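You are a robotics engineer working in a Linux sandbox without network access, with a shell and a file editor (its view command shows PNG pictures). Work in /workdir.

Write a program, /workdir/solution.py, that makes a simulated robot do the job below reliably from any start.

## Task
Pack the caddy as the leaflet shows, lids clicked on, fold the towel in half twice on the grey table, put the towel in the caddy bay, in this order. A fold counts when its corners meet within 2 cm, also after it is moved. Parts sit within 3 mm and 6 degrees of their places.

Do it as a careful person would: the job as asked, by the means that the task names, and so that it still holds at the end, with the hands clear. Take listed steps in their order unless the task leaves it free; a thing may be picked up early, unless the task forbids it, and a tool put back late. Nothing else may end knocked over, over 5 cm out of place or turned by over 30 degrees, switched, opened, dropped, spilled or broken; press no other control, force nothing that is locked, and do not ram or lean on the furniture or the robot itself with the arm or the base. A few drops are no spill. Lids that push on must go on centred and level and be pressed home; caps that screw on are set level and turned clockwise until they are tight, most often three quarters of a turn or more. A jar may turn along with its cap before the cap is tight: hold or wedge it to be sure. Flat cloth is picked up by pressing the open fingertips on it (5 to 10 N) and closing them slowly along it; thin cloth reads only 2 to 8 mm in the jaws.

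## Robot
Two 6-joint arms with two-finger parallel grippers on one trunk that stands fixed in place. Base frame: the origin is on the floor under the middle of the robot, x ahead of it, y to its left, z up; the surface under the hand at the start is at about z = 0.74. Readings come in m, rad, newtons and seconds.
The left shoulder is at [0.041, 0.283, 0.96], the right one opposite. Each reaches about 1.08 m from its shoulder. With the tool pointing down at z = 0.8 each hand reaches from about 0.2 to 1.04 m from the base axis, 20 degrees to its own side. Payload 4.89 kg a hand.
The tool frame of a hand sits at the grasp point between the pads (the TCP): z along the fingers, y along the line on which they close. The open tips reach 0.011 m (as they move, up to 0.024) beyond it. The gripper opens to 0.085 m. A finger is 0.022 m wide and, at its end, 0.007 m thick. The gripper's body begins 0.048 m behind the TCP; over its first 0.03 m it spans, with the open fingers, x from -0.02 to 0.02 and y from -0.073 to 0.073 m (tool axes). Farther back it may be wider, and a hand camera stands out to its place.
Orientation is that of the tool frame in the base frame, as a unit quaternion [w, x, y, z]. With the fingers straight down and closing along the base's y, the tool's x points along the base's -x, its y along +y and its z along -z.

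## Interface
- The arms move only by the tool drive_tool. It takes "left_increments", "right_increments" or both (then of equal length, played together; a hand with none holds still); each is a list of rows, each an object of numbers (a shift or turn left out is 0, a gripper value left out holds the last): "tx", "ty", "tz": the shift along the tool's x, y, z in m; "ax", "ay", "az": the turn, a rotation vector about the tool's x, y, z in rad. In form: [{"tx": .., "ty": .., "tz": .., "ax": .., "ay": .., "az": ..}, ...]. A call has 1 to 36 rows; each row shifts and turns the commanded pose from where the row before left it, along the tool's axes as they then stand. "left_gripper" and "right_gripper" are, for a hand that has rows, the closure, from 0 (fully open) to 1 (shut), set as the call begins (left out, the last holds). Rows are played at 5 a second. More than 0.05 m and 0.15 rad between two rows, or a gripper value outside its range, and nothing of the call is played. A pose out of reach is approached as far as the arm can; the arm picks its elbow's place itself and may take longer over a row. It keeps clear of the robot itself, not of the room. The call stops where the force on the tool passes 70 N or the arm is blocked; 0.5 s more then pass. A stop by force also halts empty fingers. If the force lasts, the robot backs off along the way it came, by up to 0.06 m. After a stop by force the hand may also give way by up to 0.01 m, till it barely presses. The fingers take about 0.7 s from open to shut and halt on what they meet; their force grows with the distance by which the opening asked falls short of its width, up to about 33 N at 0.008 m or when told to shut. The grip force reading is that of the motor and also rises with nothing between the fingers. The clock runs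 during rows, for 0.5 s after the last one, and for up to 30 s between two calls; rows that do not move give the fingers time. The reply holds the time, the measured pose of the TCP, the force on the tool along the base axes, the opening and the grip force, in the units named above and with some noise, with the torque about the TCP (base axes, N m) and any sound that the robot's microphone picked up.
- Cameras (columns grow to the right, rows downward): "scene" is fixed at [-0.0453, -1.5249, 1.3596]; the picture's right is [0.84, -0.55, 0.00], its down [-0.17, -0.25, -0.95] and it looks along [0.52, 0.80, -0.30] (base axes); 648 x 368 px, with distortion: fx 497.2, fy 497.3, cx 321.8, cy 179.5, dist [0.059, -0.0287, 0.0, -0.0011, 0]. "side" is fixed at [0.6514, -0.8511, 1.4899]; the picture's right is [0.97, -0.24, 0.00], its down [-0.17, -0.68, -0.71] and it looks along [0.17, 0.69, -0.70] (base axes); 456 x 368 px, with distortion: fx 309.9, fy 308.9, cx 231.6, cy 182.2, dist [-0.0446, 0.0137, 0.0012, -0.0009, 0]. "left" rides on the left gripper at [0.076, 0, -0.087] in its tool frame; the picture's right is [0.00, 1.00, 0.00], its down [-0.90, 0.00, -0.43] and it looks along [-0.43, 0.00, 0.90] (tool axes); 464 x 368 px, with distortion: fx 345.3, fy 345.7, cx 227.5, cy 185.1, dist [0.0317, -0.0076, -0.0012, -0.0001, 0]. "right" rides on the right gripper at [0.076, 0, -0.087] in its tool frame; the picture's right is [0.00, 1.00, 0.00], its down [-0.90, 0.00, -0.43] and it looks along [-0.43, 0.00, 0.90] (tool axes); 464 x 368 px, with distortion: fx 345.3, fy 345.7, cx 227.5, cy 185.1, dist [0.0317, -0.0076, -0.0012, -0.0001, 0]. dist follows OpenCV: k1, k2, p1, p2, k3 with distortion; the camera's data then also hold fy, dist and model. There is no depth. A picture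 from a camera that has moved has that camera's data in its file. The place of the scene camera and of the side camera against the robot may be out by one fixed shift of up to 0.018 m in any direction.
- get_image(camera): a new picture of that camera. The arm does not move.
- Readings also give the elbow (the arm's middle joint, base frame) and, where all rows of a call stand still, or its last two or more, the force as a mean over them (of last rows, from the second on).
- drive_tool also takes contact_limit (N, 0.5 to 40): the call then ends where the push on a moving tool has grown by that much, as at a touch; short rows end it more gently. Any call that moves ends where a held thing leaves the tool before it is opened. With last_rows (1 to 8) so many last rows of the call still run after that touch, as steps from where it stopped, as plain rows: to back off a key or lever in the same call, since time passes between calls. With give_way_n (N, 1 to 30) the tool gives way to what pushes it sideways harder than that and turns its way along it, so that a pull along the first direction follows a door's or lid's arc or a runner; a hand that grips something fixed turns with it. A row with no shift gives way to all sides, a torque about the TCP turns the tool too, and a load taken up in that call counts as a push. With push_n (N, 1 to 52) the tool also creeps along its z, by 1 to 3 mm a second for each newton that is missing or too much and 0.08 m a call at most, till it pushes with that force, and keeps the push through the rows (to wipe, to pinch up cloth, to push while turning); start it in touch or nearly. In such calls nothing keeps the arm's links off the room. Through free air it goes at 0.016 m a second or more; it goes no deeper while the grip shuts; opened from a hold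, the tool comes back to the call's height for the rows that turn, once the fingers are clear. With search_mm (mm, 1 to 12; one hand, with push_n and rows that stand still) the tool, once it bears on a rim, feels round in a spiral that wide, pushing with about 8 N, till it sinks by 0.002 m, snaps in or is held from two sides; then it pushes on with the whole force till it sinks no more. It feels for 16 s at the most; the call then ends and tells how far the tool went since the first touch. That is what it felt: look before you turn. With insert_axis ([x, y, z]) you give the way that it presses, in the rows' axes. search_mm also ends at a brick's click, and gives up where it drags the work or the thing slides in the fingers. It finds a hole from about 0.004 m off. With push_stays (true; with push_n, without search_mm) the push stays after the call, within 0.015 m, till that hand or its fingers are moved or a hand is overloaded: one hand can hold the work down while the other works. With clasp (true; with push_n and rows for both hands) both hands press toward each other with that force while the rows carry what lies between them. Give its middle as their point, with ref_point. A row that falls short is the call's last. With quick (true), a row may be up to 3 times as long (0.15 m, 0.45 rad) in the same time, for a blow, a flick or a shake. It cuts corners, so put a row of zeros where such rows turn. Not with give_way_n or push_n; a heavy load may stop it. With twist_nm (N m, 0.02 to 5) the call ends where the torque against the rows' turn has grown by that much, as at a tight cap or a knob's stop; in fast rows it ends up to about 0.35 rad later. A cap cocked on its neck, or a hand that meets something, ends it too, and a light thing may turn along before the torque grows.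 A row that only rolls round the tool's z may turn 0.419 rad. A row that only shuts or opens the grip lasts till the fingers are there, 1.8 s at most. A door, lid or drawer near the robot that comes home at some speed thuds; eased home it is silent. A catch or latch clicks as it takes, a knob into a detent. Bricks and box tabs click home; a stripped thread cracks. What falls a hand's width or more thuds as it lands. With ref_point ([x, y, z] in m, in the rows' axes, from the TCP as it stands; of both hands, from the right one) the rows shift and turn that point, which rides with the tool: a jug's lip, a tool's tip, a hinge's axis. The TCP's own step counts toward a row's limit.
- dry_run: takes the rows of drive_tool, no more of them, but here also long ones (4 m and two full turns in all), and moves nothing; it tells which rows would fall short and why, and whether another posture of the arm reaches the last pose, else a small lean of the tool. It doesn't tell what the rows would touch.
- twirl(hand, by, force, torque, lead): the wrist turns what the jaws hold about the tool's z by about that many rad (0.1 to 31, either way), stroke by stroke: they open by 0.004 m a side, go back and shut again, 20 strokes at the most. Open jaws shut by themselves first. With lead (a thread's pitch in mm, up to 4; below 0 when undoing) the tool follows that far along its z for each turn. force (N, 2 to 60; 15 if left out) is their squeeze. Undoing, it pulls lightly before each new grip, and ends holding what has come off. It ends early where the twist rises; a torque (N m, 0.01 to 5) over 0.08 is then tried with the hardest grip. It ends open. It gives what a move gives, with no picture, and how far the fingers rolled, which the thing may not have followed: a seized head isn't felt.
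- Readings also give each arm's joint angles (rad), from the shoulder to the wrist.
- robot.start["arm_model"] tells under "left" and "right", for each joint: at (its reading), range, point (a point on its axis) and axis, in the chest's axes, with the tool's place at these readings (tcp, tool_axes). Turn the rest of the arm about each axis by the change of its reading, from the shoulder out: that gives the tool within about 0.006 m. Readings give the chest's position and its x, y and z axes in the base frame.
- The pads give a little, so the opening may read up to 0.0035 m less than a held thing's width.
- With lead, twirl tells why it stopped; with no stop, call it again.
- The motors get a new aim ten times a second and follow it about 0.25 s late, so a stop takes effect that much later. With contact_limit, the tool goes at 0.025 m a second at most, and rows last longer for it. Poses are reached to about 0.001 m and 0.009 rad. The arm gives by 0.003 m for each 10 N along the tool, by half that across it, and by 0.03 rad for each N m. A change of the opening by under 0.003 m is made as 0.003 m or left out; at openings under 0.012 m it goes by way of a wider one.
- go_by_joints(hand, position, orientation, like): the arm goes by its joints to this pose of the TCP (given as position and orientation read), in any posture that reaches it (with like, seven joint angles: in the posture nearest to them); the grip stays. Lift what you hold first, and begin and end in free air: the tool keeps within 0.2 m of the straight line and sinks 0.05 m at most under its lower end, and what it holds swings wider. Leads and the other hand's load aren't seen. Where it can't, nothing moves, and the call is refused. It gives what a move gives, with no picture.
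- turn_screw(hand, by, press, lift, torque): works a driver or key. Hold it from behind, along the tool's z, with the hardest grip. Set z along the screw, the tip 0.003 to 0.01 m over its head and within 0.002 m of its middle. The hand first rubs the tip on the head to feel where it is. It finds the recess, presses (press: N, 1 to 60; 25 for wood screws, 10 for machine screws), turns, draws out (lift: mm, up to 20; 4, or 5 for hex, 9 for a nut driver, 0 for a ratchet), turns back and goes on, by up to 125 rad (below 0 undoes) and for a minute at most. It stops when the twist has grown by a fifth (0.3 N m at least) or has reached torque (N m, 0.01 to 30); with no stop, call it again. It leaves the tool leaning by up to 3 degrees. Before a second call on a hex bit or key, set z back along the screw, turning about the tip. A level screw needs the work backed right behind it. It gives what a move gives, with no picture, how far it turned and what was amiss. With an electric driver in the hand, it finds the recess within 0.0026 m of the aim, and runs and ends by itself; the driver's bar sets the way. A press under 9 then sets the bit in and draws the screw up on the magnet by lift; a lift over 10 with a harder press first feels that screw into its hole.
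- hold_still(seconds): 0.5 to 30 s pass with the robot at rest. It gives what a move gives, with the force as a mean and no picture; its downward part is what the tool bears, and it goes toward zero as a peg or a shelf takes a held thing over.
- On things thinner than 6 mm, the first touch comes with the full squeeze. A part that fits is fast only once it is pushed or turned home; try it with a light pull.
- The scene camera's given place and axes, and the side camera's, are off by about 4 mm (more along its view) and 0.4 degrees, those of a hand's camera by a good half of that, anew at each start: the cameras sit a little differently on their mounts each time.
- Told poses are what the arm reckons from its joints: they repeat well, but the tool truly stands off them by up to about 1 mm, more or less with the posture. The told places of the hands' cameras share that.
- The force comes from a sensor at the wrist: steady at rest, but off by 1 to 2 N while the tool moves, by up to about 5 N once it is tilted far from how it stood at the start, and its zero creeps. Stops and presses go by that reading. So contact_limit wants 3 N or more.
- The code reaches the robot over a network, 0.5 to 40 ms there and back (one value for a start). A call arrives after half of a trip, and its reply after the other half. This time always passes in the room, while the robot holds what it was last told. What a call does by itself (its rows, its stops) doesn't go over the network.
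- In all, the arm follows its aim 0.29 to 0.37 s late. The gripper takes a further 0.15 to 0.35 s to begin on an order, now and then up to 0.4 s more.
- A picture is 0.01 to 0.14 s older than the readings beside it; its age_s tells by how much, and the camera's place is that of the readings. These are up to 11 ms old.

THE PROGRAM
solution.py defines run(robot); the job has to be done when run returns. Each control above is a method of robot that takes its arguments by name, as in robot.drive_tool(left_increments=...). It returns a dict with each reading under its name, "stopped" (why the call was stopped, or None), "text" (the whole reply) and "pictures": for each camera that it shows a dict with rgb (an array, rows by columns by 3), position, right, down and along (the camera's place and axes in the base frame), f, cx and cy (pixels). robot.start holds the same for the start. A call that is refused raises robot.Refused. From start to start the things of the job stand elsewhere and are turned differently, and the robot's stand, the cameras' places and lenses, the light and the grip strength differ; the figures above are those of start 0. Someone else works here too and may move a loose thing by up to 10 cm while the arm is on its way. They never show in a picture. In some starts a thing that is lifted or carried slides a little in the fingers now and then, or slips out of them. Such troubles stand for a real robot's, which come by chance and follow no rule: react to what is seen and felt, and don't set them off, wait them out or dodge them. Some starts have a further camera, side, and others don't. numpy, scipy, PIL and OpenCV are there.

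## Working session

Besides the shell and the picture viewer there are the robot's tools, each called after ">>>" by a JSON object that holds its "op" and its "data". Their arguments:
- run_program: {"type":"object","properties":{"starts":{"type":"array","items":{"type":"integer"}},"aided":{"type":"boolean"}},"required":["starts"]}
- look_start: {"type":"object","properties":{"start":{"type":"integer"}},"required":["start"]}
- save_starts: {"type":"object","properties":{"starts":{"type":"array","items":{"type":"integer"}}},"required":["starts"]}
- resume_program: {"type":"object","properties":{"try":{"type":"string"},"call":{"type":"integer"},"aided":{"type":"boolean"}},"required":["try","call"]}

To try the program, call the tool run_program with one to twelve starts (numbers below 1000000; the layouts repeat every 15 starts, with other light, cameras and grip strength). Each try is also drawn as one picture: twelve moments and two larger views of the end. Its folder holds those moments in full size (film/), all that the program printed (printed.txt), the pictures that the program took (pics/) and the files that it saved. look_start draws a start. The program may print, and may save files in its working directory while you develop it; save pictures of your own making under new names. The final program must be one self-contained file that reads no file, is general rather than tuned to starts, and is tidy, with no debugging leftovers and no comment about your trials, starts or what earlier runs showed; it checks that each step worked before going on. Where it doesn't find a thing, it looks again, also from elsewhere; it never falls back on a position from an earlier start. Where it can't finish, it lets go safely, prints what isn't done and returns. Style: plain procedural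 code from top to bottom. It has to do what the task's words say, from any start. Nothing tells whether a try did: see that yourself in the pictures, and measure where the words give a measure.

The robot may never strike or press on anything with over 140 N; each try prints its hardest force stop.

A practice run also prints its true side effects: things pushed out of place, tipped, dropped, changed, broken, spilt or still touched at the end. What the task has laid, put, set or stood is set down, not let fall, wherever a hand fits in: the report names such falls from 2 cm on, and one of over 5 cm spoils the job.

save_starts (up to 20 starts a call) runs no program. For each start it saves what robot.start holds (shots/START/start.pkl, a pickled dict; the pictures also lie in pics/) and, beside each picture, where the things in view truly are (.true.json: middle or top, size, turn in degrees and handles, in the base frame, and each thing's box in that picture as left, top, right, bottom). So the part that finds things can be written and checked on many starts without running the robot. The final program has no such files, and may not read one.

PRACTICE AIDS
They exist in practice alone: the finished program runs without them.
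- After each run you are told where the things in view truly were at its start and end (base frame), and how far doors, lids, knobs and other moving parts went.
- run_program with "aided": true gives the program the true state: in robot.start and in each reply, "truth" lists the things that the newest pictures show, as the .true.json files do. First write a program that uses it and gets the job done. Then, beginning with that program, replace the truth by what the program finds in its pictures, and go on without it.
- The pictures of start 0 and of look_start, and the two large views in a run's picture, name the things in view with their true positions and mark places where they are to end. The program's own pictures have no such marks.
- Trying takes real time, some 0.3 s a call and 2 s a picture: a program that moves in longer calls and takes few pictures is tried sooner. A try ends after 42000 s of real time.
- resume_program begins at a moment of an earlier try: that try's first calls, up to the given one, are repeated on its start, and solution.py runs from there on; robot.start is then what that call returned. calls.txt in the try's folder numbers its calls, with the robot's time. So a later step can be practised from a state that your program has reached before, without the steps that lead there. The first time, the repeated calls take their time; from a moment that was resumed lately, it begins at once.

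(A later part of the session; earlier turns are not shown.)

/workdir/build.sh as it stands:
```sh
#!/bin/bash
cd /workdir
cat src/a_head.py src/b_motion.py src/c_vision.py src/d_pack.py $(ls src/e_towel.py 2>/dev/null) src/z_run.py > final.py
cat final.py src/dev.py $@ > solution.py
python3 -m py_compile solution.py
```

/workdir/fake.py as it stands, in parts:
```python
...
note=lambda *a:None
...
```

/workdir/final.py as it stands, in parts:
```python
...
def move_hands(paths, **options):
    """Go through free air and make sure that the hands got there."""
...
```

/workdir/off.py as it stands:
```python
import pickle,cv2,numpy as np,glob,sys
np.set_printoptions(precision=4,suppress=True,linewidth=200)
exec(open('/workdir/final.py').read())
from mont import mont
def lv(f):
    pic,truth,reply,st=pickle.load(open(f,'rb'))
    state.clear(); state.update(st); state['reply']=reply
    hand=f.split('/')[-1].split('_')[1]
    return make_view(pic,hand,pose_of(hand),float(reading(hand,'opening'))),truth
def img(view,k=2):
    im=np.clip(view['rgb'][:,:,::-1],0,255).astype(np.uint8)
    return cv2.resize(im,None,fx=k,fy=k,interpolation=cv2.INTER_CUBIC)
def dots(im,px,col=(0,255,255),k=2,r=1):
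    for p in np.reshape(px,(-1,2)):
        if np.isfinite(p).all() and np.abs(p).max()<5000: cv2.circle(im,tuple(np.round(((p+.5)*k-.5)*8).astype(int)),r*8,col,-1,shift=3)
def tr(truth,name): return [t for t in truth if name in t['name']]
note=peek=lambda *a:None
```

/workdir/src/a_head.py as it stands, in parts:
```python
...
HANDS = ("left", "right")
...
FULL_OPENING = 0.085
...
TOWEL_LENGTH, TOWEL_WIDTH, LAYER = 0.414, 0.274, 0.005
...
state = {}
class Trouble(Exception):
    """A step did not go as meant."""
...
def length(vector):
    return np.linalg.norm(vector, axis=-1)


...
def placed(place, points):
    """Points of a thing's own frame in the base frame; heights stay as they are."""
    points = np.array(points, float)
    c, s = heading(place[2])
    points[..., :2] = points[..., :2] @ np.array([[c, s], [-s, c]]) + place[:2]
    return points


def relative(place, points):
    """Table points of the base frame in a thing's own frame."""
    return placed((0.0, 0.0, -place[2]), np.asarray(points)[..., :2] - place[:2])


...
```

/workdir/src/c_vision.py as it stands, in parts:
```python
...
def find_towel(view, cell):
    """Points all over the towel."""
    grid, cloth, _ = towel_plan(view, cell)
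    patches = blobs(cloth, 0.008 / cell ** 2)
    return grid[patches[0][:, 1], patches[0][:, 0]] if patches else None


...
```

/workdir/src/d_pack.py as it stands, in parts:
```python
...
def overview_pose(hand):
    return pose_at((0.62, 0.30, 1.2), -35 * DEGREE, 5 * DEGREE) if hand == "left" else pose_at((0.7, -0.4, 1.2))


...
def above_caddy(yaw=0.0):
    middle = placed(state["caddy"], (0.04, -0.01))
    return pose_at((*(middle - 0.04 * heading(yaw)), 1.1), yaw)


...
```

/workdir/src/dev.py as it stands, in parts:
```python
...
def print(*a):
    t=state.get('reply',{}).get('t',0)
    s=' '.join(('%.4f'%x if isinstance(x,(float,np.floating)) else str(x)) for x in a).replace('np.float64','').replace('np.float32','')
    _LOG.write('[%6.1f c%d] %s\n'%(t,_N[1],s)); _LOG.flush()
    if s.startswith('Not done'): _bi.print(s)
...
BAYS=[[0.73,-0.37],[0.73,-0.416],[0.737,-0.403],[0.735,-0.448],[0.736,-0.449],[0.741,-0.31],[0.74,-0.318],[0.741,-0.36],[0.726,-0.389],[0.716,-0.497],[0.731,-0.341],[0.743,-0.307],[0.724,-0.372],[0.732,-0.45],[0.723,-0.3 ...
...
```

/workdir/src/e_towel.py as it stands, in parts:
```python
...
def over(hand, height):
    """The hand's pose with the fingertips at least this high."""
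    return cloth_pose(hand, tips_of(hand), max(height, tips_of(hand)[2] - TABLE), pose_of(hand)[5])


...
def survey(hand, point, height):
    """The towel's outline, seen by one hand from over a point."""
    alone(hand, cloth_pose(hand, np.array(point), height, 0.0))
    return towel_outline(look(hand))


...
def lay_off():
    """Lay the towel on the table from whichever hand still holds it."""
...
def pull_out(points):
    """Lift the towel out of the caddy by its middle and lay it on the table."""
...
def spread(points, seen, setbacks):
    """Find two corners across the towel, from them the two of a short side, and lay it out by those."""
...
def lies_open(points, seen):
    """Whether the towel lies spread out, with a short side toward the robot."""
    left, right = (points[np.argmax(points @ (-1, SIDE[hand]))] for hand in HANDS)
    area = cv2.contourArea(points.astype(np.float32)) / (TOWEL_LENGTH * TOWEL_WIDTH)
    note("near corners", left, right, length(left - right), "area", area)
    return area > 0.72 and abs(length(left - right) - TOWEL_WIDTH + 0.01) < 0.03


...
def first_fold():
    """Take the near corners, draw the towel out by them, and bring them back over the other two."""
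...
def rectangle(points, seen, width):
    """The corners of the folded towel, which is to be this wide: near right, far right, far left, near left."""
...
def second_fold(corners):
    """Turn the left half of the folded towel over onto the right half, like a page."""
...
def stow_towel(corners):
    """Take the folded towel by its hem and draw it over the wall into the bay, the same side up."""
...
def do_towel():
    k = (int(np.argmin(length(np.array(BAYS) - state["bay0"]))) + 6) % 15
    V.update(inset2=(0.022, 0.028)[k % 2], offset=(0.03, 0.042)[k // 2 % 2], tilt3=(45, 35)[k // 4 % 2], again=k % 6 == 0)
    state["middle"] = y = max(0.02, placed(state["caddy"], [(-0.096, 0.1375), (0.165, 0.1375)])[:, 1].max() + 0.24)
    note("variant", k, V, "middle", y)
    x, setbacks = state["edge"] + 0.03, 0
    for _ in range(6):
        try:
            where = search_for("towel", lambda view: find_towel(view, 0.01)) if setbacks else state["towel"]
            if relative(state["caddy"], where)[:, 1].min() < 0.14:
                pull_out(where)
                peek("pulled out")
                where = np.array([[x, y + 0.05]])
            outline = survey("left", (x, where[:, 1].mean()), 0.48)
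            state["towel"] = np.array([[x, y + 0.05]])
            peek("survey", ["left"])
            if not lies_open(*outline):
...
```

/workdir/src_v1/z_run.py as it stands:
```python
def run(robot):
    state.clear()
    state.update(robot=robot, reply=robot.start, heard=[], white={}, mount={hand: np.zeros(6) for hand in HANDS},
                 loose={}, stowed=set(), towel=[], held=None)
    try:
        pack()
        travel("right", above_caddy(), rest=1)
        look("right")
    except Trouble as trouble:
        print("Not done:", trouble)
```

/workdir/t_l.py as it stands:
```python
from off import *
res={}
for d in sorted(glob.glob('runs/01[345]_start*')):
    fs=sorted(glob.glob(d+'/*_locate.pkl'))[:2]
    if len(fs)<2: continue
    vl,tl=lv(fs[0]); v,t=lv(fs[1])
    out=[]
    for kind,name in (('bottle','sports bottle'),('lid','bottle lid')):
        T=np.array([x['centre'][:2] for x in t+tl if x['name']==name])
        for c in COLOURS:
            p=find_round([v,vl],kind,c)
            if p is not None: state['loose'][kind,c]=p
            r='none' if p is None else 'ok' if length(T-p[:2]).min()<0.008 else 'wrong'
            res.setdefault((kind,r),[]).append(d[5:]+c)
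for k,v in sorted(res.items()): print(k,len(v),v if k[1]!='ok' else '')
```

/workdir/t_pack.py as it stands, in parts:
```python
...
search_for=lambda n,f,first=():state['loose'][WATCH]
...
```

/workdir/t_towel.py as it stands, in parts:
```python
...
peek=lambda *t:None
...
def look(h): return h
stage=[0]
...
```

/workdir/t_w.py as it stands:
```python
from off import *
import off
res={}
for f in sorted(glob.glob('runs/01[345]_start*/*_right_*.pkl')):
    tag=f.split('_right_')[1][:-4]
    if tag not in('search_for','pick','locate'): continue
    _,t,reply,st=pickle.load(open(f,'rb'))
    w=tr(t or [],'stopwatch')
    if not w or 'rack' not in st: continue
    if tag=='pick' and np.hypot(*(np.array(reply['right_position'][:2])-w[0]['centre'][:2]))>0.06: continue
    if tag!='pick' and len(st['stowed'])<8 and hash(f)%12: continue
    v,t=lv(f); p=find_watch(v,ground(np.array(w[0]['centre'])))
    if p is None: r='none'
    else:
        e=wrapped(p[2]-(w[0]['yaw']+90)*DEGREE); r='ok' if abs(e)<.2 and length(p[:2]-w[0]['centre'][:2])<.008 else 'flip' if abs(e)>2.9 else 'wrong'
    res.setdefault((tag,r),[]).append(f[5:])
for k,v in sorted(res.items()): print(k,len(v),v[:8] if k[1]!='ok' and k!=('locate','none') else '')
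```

```bash
cd /workdir && cat src/z_run.py src/dev.py
```

```text
def run(robot):
    state.clear()
    state.update(robot=robot, reply=robot.start, heard="", white={}, mount={hand: np.zeros(6) for hand in HANDS},
                 loose={}, stowed=set(), mouth={}, towel=[], held=None, pinching=set())
    try:
        pack()
        do_towel()
    except Trouble as trouble:
        print("Not done:", trouble)


# ======== development only
import pickle as _pk, time as _time, sys as _sys, builtins as _bi
np.set_printoptions(precision=4, suppress=True, linewidth=200)
_LOG=open('log.txt','w'); _N=[0,0]
def print(*a):
    t=state.get('reply',{}).get('t',0)
    s=' '.join(('%.4f'%x if isinstance(x,(float,np.floating)) else str(x)) for x in a).replace('np.float64','').replace('np.float32','')
    _LOG.write('[%6.1f c%d] %s\n'%(t,_N[1],s)); _LOG.flush()
    if s.startswith('Not done'): _bi.print(s)
note=print
def _stack(): 
    f=_sys._getframe(2); o=[]
    while f and f.f_code.co_name!='run':
        if f.f_code.co_name not in('w','attempt','move_hands','follow','drive','<lambda>','stow_next','pack'): o.append(f.f_code.co_name)
        f=f.f_back
    return '<'.join(o[:4])
class _R:
    def __init__(s,r): s.r=r; s.start=r.start; s.Refused=r.Refused
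    def drive_tool(s,**k):
        _N[1]+=1; r=s.r.drive_tool(**k)
        ex=[l for l in r['text'].split('\n') if not l.startswith(('left','right','chest','t:'))]
        ex=[l[:260] for l in ex if 'changed by as much as was asked' not in l]
        if ex: state['reply']=r; print('   !',_stack(),ex)
        return r
    def get_image(s,camera):
        _N[1]+=1; r=s.r.get_image(camera=camera); _N[0]+=1
        tag=_stack().split('<'); tag=tag[1] if tag[0]=='look' and len(tag)>1 else tag[0]
        st={k:v for k,v in state.items() if k not in('robot','reply')}
        _pk.dump((r['pictures'][camera],r.get('truth'),{k:v for k,v in state['reply'].items() if k not in('pictures','truth')},st),open('%03d_%s_%s.pkl'%(_N[1],camera,tag),'wb'))
        state['truth']=r.get('truth')
        return r
    def __getattr__(s,n): return getattr(s.r,n)
def _trace(n,show=True):
    f=globals()[n]
    def w(*a,**k):
        r=f(*a,**k)
        print(n,*[x for x in a if isinstance(x,(str,tuple,float))],'->',r if show else '')
        return r
    w.__name__=n; globals()[n]=w
for _n in ('find_caddy','find_rack','find_dividers','read_leaflet','pick','sight'): _trace(_n)
_cal=calibrate
def calibrate():
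    _cal(); print('calibrated',state['caddy'],state['mount']['right']*1000,'edge',state['edge'])
_run=run
_pack=pack
def pack():
    tr=state['robot'].start.get('truth') or []
    for t in tr:
        if t['name']=='caddy bay': state['bay0']=np.array(t['top'][:2])
        if t['name']=='towel': state['tw']=t
    _pack(); print('PACKED')
def run(robot):
    t=_time.time()
    try: _run(_R(robot))
    except Exception:
        import traceback; print(traceback.format_exc()); raise
    finally: print('wall',_time.time()-t)
_att=attempt
def attempt(step,*a,**k):
    try: return _att(step,*a,tries=3)
    except Trouble as t: print('GAVE UP',t)
BAYS=[[0.73,-0.37],[0.73,-0.416],[0.737,-0.403],[0.735,-0.448],[0.736,-0.449],[0.741,-0.31],[0.74,-0.318],[0.741,-0.36],[0.726,-0.389],[0.716,-0.497],[0.731,-0.341],[0.743,-0.307],[0.724,-0.372],[0.732,-0.45],[0.723,-0.309]]
def peek(tag,own=()):
    if 'truth' not in state['robot'].start: return
    idle=[h for h in HANDS if tips_of(h)[0]<0.6 and tips_of(h)[2]>0.95 and h not in state['pinching']]
    t=[]
    for cam in list(own)+idle[:1]+['scene']:
        _N[1]+=1; r=state['robot'].r.get_image(camera=cam)
        cv2.imwrite('%03d_%s_%s.png'%(_N[1],cam,tag.replace(' ','')),r['pictures'][cam]['rgb'][:,:,::-1] if cam=='scene' else r['pictures'][cam]['rgb'][::-1,::-1,::-1])
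        t=[x for x in r['truth'] if x['name']=='towel']
        if t and (cam not in own or idle==[] and cam=='x' or cam==own[-1] and tag!='clasped'): break
    if t:
        c=np.array(t[0]['own_corners']); d=np.round(1000*length(c[:,None]-c)[np.triu_indices(4,1)]).astype(int)
        print('PEEK',tag,np.round(1000*(c-[0,0,TABLE])).astype(int).tolist(),'d',d.tolist(),'open',t[0]['lies_open'],'top',round(1000*(t[0]['top_z']-TABLE)),'tips',[np.round(1000*(tips_of(h)-[0,0,TABLE])).astype(int).tolist() for h in HANDS if h in state['pinching']])
    else: print('PEEK',tag,'not seen')
```

```bash
cd /workdir && python3 - <<'E'
s=open('src/e_towel.py').read()
old=s[s.index("V = {}"):]
new='''def towel_on_table():
    """See where the towel lies, and get it out of the caddy if it is in there; gives the y of its middle."""
    move_hands({"left": [over("left", 0.2), overview_pose("left")], "right": [over("right", 0.2), above_caddy()]},
               openings=dict.fromkeys(HANDS, FULL_OPENING), rest=1)
    points = find_towel(look("right"), 0.01)
    if points is not None and np.all(np.abs(relative(state["caddy"], points)) < (0.085, 0.13), axis=1).sum() > 15:
        pull_out(points)
        peek("pulled out")
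        return state["middle"] + 0.05
    points = find_towel(look("left"), 0.01)
    if points is None:
        points = search_for("towel", lambda view: find_towel(view, 0.01))
    return points[:, 1].mean()


V = {}


def do_towel():
    k = (int(np.argmin(length(np.array(BAYS) - state["bay0"]))) + 6) % 15
    V.update(inset2=(0.022, 0.028)[k % 2], offset=(0.03, 0.042)[k // 2 % 2], tilt3=(45, 35)[k // 4 % 2], again=k % 6 == 0)
    state["middle"] = y = max(0.02, placed(state["caddy"], [(-0.096, 0.1375), (0.165, 0.1375)])[:, 1].max() + 0.24)
    state["towel"] = []
    note("variant", k, V, "middle", y)
    x, setbacks = state["edge"] + 0.03, 0
    for _ in range(7):
        try:
            outline = survey("left", (x, towel_on_table()), 0.48)
            peek("survey", ["left"])
            if not lies_open(*outline):
                spread(*outline, setbacks)
                if not lies_open(*survey("left", (x, y), 0.48)):
                    continue
            first_fold()
            corners = rectangle(*survey("right", (x, y), 0.24), TOWEL_WIDTH)
            peek("fold1", ["right"])
            second_fold(corners)
            corners = rectangle(*survey("right", (x, y - 0.07), 0.18), TOWEL_WIDTH / 2)
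            peek("fold2", ["right"])
            stow_towel(corners)
            if V.pop("again", False):
                raise Trouble("practice: once more")
            return
        except Trouble as trouble:
            print("Trying again:", trouble)
            setbacks += 1
            lay_off()
    raise Trouble("the towel isn't folded and in the bay")


'''
s=s.replace(old,new)
open('src/e_towel.py','w').write(s)
E
./build.sh; cat t_towel.py; cat fake.py | head -80; cat t_pack.py
```

```text
exec(open('/workdir/fake.py').read())
peek=lambda *t:None
def poly(c):
    c=np.array(c,float); p=loop(c,0.001); return p,np.ones(len(p),bool)
def look(h): return h
stage=[0]
def edge_near(hand,point,way,aside): return np.array(point)
def towel_outline(view,z=0):
    f=sys._getframe(1).f_code.co_name; y=state['middle']
    if f=='trail': return poly([(.82,y+.38),(.66,y+.16),(.69,y-.07),(.84,y+.11)])
    if f=='first_fold' or f=='<listcomp>': return poly([(.576,y-.137),(.78,y-.137),(.78,y+.137),(.576,y+.137)])
    if f=='lay_triangle':
        h=tips_of('left')[:2]; return poly([h,h+(-.21,-.12),h+(-.02,-.42)])
    stage[0]+=1
    A=np.array(state['tw']['own_corners'])[3,:2]; n=.572
    return poly([None,[A,A+(.02,-.2),A+(.3,-.2),A+(.25,.0)],[(n+.02,y-.137),(n+.414,y-.137),(n+.414,y+.137),(n,y+.137)],[(n+.02,y-.137),(n+.414,y-.137),(n+.414,y+.137),(n+.02,y+.137)],[(n,y-.137),(n+.414,y-.137),(n+.414,y+.137),(n,y+.137)],[(n,y-.137),(n+.21,y-.137),(n+.21,y+.137),(n,y+.137)],
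       [(n,y-.137),(n+.21,y-.137),(n+.21,y),(n,y)],placed(state['caddy'],[(-.075,-.105),(.065,-.105),(.065,.105),(-.075,.105)])][stage[0]])
def q4(h,p):
    last,mid,first=wrist_joints(h,p); o=first-PAN_AXIS[h]; d=length(o); fw=unit(o*[1,1,0])
    a=np.arctan2(length(o[:2]),o[2]); q1=a-np.arccos(np.clip((.4277**2+d*d-.392**2)/(2*.4277*d),-1,1)); q3=np.pi-np.arccos(np.clip((.4277**2+.392**2-d*d)/(2*.4277*.392),-1,1))
    z=tool_axes(p)[:,2]; return q1+q3+np.arctan2(z@fw,-z[2])
print('model check',q4('right',backed(np.array([.552,-.06,.7313,70*DEGREE,0,np.pi/2]),tip_reach(0))),4.33)
for s in (0,9,11,4,7,2,5,14):
    layout(s); state['stowed']={(k,c) for k in('bottle','lid') for c in COLOURS}; state['loose']={}
    state['pinching']=set(); state['edge']=.595; stage[0]=0; BAYS=[[9,9]]*s+[state['bay0']]; LOG.clear(); do_towel()
    B=obstacles(); B=B[B[:,6]!=TABLE+.05]
    room=min((clearance(B,h,p,0.03),h,tuple(p.round(3).tolist())) for h,p,_ in LOG[40:] if p[1]<state['middle']-.05 and p[0]>.65 and p[2]>.8)
    print(s,round(state['middle'],3),round(state['robot'].t),'max q4',round(max(q4(h,p) for h,p,_ in LOG),2),stage,room)
# kinematic stand-in: catches coding errors and reach problems offline (no physics, no real pictures)
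import json,sys,time,pickle
import numpy as np
src=open('/workdir/final.py').read()
exec(src); np.set_printoptions(precision=3,suppress=True,linewidth=200)
note=lambda *a:None
LOG=[]
class Fake:
    def __init__(s):
        s.p={'left':np.array([.58,.21,1.06]),'right':np.array([.68,-.38,1.04])}; s.R={h:POINTING_DOWN.copy() for h in HANDS}; s.o={h:.085 for h in HANDS}; s.t=0; s.start=s.rep()
    def rep(s):
        r={'text':'heard: snap','stopped':None,'t':s.t}
        for h in HANDS:
            x,y,z,w=Rotation.from_matrix(s.R[h]).as_quat(); r.update({h+'_position':s.p[h].copy(),h+'_orientation':[w,x,y,z],h+'_opening':s.o[h],h+'_force':[0,0,0]})
        return r
    def drive_tool(s,**k):
        n=0
        for h in HANDS:
            if h+'_gripper' in k:
                s.o[h]=.085*(1-k[h+'_gripper'])
                if len(k[h+'_increments'])==1 and s.o[h]<.06 and round(s.o[h]+.008,4) in (NECK,LID_WIDTH,WATCH_LENGTH,WATCH_WIDTH): s.o[h]+=.008
                if s.o[h]<.002: s.o[h]=.003
            rows=k.get(h+'_increments',[]); n=max(n,len(rows))
            for r in rows:
                d=np.array([r.get(a,0) for a in('tx','ty','tz')]); a=np.array([r.get(a,0) for a in('ax','ay','az')])
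                assert length(d)<=.05 and length(a)<=.15,(d,a)
                s.p[h]=s.p[h]+s.R[h]@d; s.R[h]=s.R[h]@Rotation.from_rotvec(a).as_matrix()
                state['reply']=s.rep(); pose=pose_of(h); LOG.append((h,pose,state['held'] and state['held']['thing']))
                if spare_reach(h,pose)<0: print('  out of reach',h,pose,spare_reach(h,pose),sys._getframe(4).f_code.co_name)
        s.t+=n*.2+.5
        return s.rep()
def layout(s):
    T=json.load(open(f'/workdir/shots/{s}/pics/000_scene.true.json'))['things']; g=lambda n:[x for x in T if x['name']==n]
    b=g('caddy bay')[0]; robot=Fake(); state.clear()
    state.update(robot=robot,reply=robot.start,heard='',held=None,mouth={},order=list(COLOURS),caddy=np.array([*b['top'][:2],np.radians(b['yaw']+90)]),rack=np.array([*g('caddy divider')[1]['centre'][:2],0]),stowed=set(),loose={})
    tw=g('towel')[0]; cs=np.array(tw['corners'])[:,:2]; state['towel']=np.concatenate([np.linspace(a,b,8) for a,b in zip(cs,np.roll(cs,1,0))]); state['tw']=tw; state['bay0']=np.array(b['top'][:2])
    for k,n in(('bottle','sports bottle'),('lid','bottle lid')):
        for c,x in zip(COLOURS,g(n)): state['loose'][k,c]=np.array([*x['centre'][:2],0])
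    w=g('black stopwatch')[0]; state['loose'][WATCH]=np.array([*w['centre'][:2],wrapped(np.radians(w['yaw']+90))])
exec(open('/workdir/fake.py').read())
look=lambda h:None
track_caddy=lambda v:None
sight=lambda v,t:state['loose'][t]
locate=lambda things:things
search_for=lambda n,f,first=():state['loose'][WATCH]
fit=lambda views,shape,colour,place,*a:(np.array(place),0,1.0)
_feel=feel
def feel(hand,pose,limit=5,step=.004):
    if sys._getframe(1).f_code.co_name=='click_lid': pose=raised(pose,.007)
    return _feel(hand,pose,limit,step)
ims=[]
for s in map(int,sys.argv[1:]):
    layout(s); LOG.clear(); t0=time.time(); B=obstacles()
    im=np.full((520,1000,3),255,np.uint8); P=lambda p:(int((0.45-p[1])*1000*.95),int((1.1-p[0])*1000*.95))
    g=plan_grid((.85,-.1),.27,.55,.003); m=beside(B,g).min(-1)<0
    for p in g[m]: cv2.circle(im,P(p),2,(190,190,190),-1)
    try:
        for kind,f in(('bottle',stow_bottle),('lid',click_lid)):
            for _ in COLOURS: stow_next(kind,f)
        stow_watch()
    except Trouble as t: print('TROUBLE',t)
    print(s,'sim',round(state['robot'].t),'cpu',round(time.time()-t0,1))
    for h,p,t in LOG:
        if t:
            base={'bottle':.845+.04,'lid':.765,'stopwatch':.77}[t[0]]
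            cv2.circle(im,P(p),int(2+max(0,p[2]-base)*70),{'bottle':(0,0,255),'lid':(255,0,0),'stopwatch':(0,0,0)}[t[0]],1)
    ims.append(im)
from mont import mont
mont(ims,'v/paths.png',3,.6)
```

```bash
cd /workdir && python3 - <<'E'
s=open('src/e_towel.py').read()
s=s.replace('''                    continue
            first_fold()''','''                    raise Trouble("the towel doesn't lie open")
            first_fold()''').replace("for _ in range(7):\n        try:\n            outline","for _ in range(6):\n        try:\n            outline")
open('src/e_towel.py','w').write(s)
s=open('t_towel.py').read()
s=s.replace("stage=[0]\n","stage=[0]\ndef find_towel(view,cell): return None if view=='right' else np.array(state['tw']['own_corners'])[:,:2]\n",1)
s=s.replace("placed(state['caddy'],[(-.075,-.105),(.065,-.105),(.065,.105),(-.075,.105)])][stage[0]])","placed(state['caddy'],[(-.075,-.105),(.065,-.105),(.065,.105),(-.075,.105)])][stage[0]])")
s=s.replace("BAYS=[[9,9]]*s+[state['bay0']]","BAYS=[[9,9]]*(s+(s%15+6)%15%6==0 or s)+[state['bay0']] if 0 else [[9,9]]*[1,2,4,5][s%4]+[state['bay0']]")
open('t_towel.py','w').write(s)
E
./build.sh; python3 t_towel.py 2>&1 | tail -20; python3 t_pack.py 0 3 9 2>&1 | tail; python3 t_w.py 2>&1 | tail -8; python3 t_l.py 2>&1 | tail -8
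```

```text
model check 4.343047302853703 4.33
Trying again: can't pinch both layers of the towel
Trying again: the towel doesn't lie open
Traceback (most recent call last):
  File "/workdir/t_towel.py", line 26, in <module>
    state['pinching']=set(); state['edge']=.595; stage[0]=0; BAYS=[[9,9]]*(s+(s%15+6)%15%6==0 or s)+[state['bay0']] if 0 else [[9,9]]*[1,2,4,5][s%4]+[state['bay0']]; LOG.clear(); do_towel()
                                                                                                                                                                                   ~~~~~~~~^^
  File "<string>", line 1757, in do_towel
  File "<string>", line 1391, in survey
  File "/workdir/t_towel.py", line 17, in towel_outline
    return poly([None,[A,A+(.02,-.2),A+(.3,-.2),A+(.25,.0)],[(n+.02,y-.137),(n+.414,y-.137),(n+.414,y+.137),(n,y+.137)],[(n+.02,y-.137),(n+.414,y-.137),(n+.414,y+.137),(n+.02,y+.137)],[(n,y-.137),(n+.414,y-.137),(n+.414,y+.137),(n,y+.137)],[(n,y-.137),(n+.21,y-.137),(n+.21,y+.137),(n,y+.137)],
                ~~~~~~~~~~~~~~~~~~~~~~~~~~~~~~~~~~~~~~~~~~~~~~~~~~~~~~~~~~~~~~~~~~~~~~~~~~~~~~~~~~~~~~~~~~~~~~~~~~~~~~~~~~~~~~~~~~~~~~~~~~~~~~~~~~~~~~~~~~~~~~~~~~~~~~~~~~~~~~~~~~~~~~~~~~~~~~~~~~~~~~~~~~~~~~~~~~~~~~~~~~~~~~~~~~~~~~~~~~~~~~~~~~~~~~~~~~~~~~~~~~~~~~~~~~~~~~~~~~~~~~~~~~~~~~~~~~~~~~
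IndexError: list index out of range
0 sim 221 cpu 10.5
3 sim 223 cpu 10.5
9 sim 198 cpu 11.1
('locate', 'none') 15 
('locate', 'ok') 2 
('pick', 'none') 2 ['014_start29/282_right_pick.pkl', '015_start44/292_right_pick.pkl']
('pick', 'ok') 35 
('search_for', 'none') 24 ['014_start24/017_right_search_for.pkl', '014_start25/312_right_search_for.pkl', '014_start27/290_right_search_for.pkl', '014_start30/275_right_search_for.pkl', '014_start31/272_right_search_for.pkl', '014_start33/270_right_search_for.pkl', '014_start35/017_right_search_for.pkl', '015_start40/298_right_search_for.pkl']
('search_for', 'ok') 23 
('bottle', 'ok') 95 
('bottle', 'wrong') 1 ['015_start42orange']
('lid', 'none') 3 ['014_start32orange', '015_start37yellow', '015_start47orange']
('lid', 'ok') 93 
```

```bash
cd /workdir && sed -i 's/if s.o\[h\]<.002: s.o\[h\]=.003/if s.o[h]<.002: s.o[h]=.0058/' fake.py && python3 t_towel.py 2>&1 | tail -20; cat t_l.py
```

```text
model check 4.343047302853703 4.33
0 0.02 186 max q4 4.47 [7] (np.float64(0.009411472749670054), 'right', (0.742, -0.464, 0.803, 0.064, 0.608, -0.105))
9 0.02 187 max q4 4.49 [7] (np.float64(0.005062427962374702), 'right', (0.751, -0.587, 0.803, -0.014, 0.785, 0.017))
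11 0.076 186 max q4 4.62 [7] (np.float64(0.005062427962372822), 'right', (0.768, -0.396, 0.803, -0.027, 0.785, 0.035))
4 0.02 186 max q4 4.47 [7] (np.float64(0.009411472749670762), 'right', (0.758, -0.542, 0.803, 0.0, 0.611, 0.0))
7 0.02 186 max q4 4.47 [7] (np.float64(0.005062427962374393), 'right', (0.762, -0.45, 0.803, 0.0, 0.785, 0.0))
2 0.02 186 max q4 4.49 [7] (np.float64(0.005062427962374265), 'right', (0.752, -0.495, 0.803, 0.055, 0.783, -0.07))
5 0.068 186 max q4 4.61 [7] (np.float64(0.005062427962372249), 'right', (0.774, -0.4, 0.803, 0.0, 0.785, 0.0))
14 0.074 186 max q4 4.63 [7] (np.float64(0.005062427962372811), 'right', (0.748, -0.398, 0.803, -0.027, 0.785, 0.035))
from off import *
res={}
for d in sorted(glob.glob('runs/01[345]_start*')):
    fs=sorted(glob.glob(d+'/*_locate.pkl'))[:2]
    if len(fs)<2: continue
    vl,tl=lv(fs[0]); v,t=lv(fs[1])
    out=[]
    for kind,name in (('bottle','sports bottle'),('lid','bottle lid')):
        T=np.array([x['centre'][:2] for x in t+tl if x['name']==name])
        for c in COLOURS:
            p=find_round([v,vl],kind,c)
            if p is not None: state['loose'][kind,c]=p
            r='none' if p is None else 'ok' if length(T-p[:2]).min()<0.008 else 'wrong'
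            res.setdefault((kind,r),[]).append(d[5:]+c)
for k,v in sorted(res.items()): print(k,len(v),v if k[1]!='ok' else '')
```

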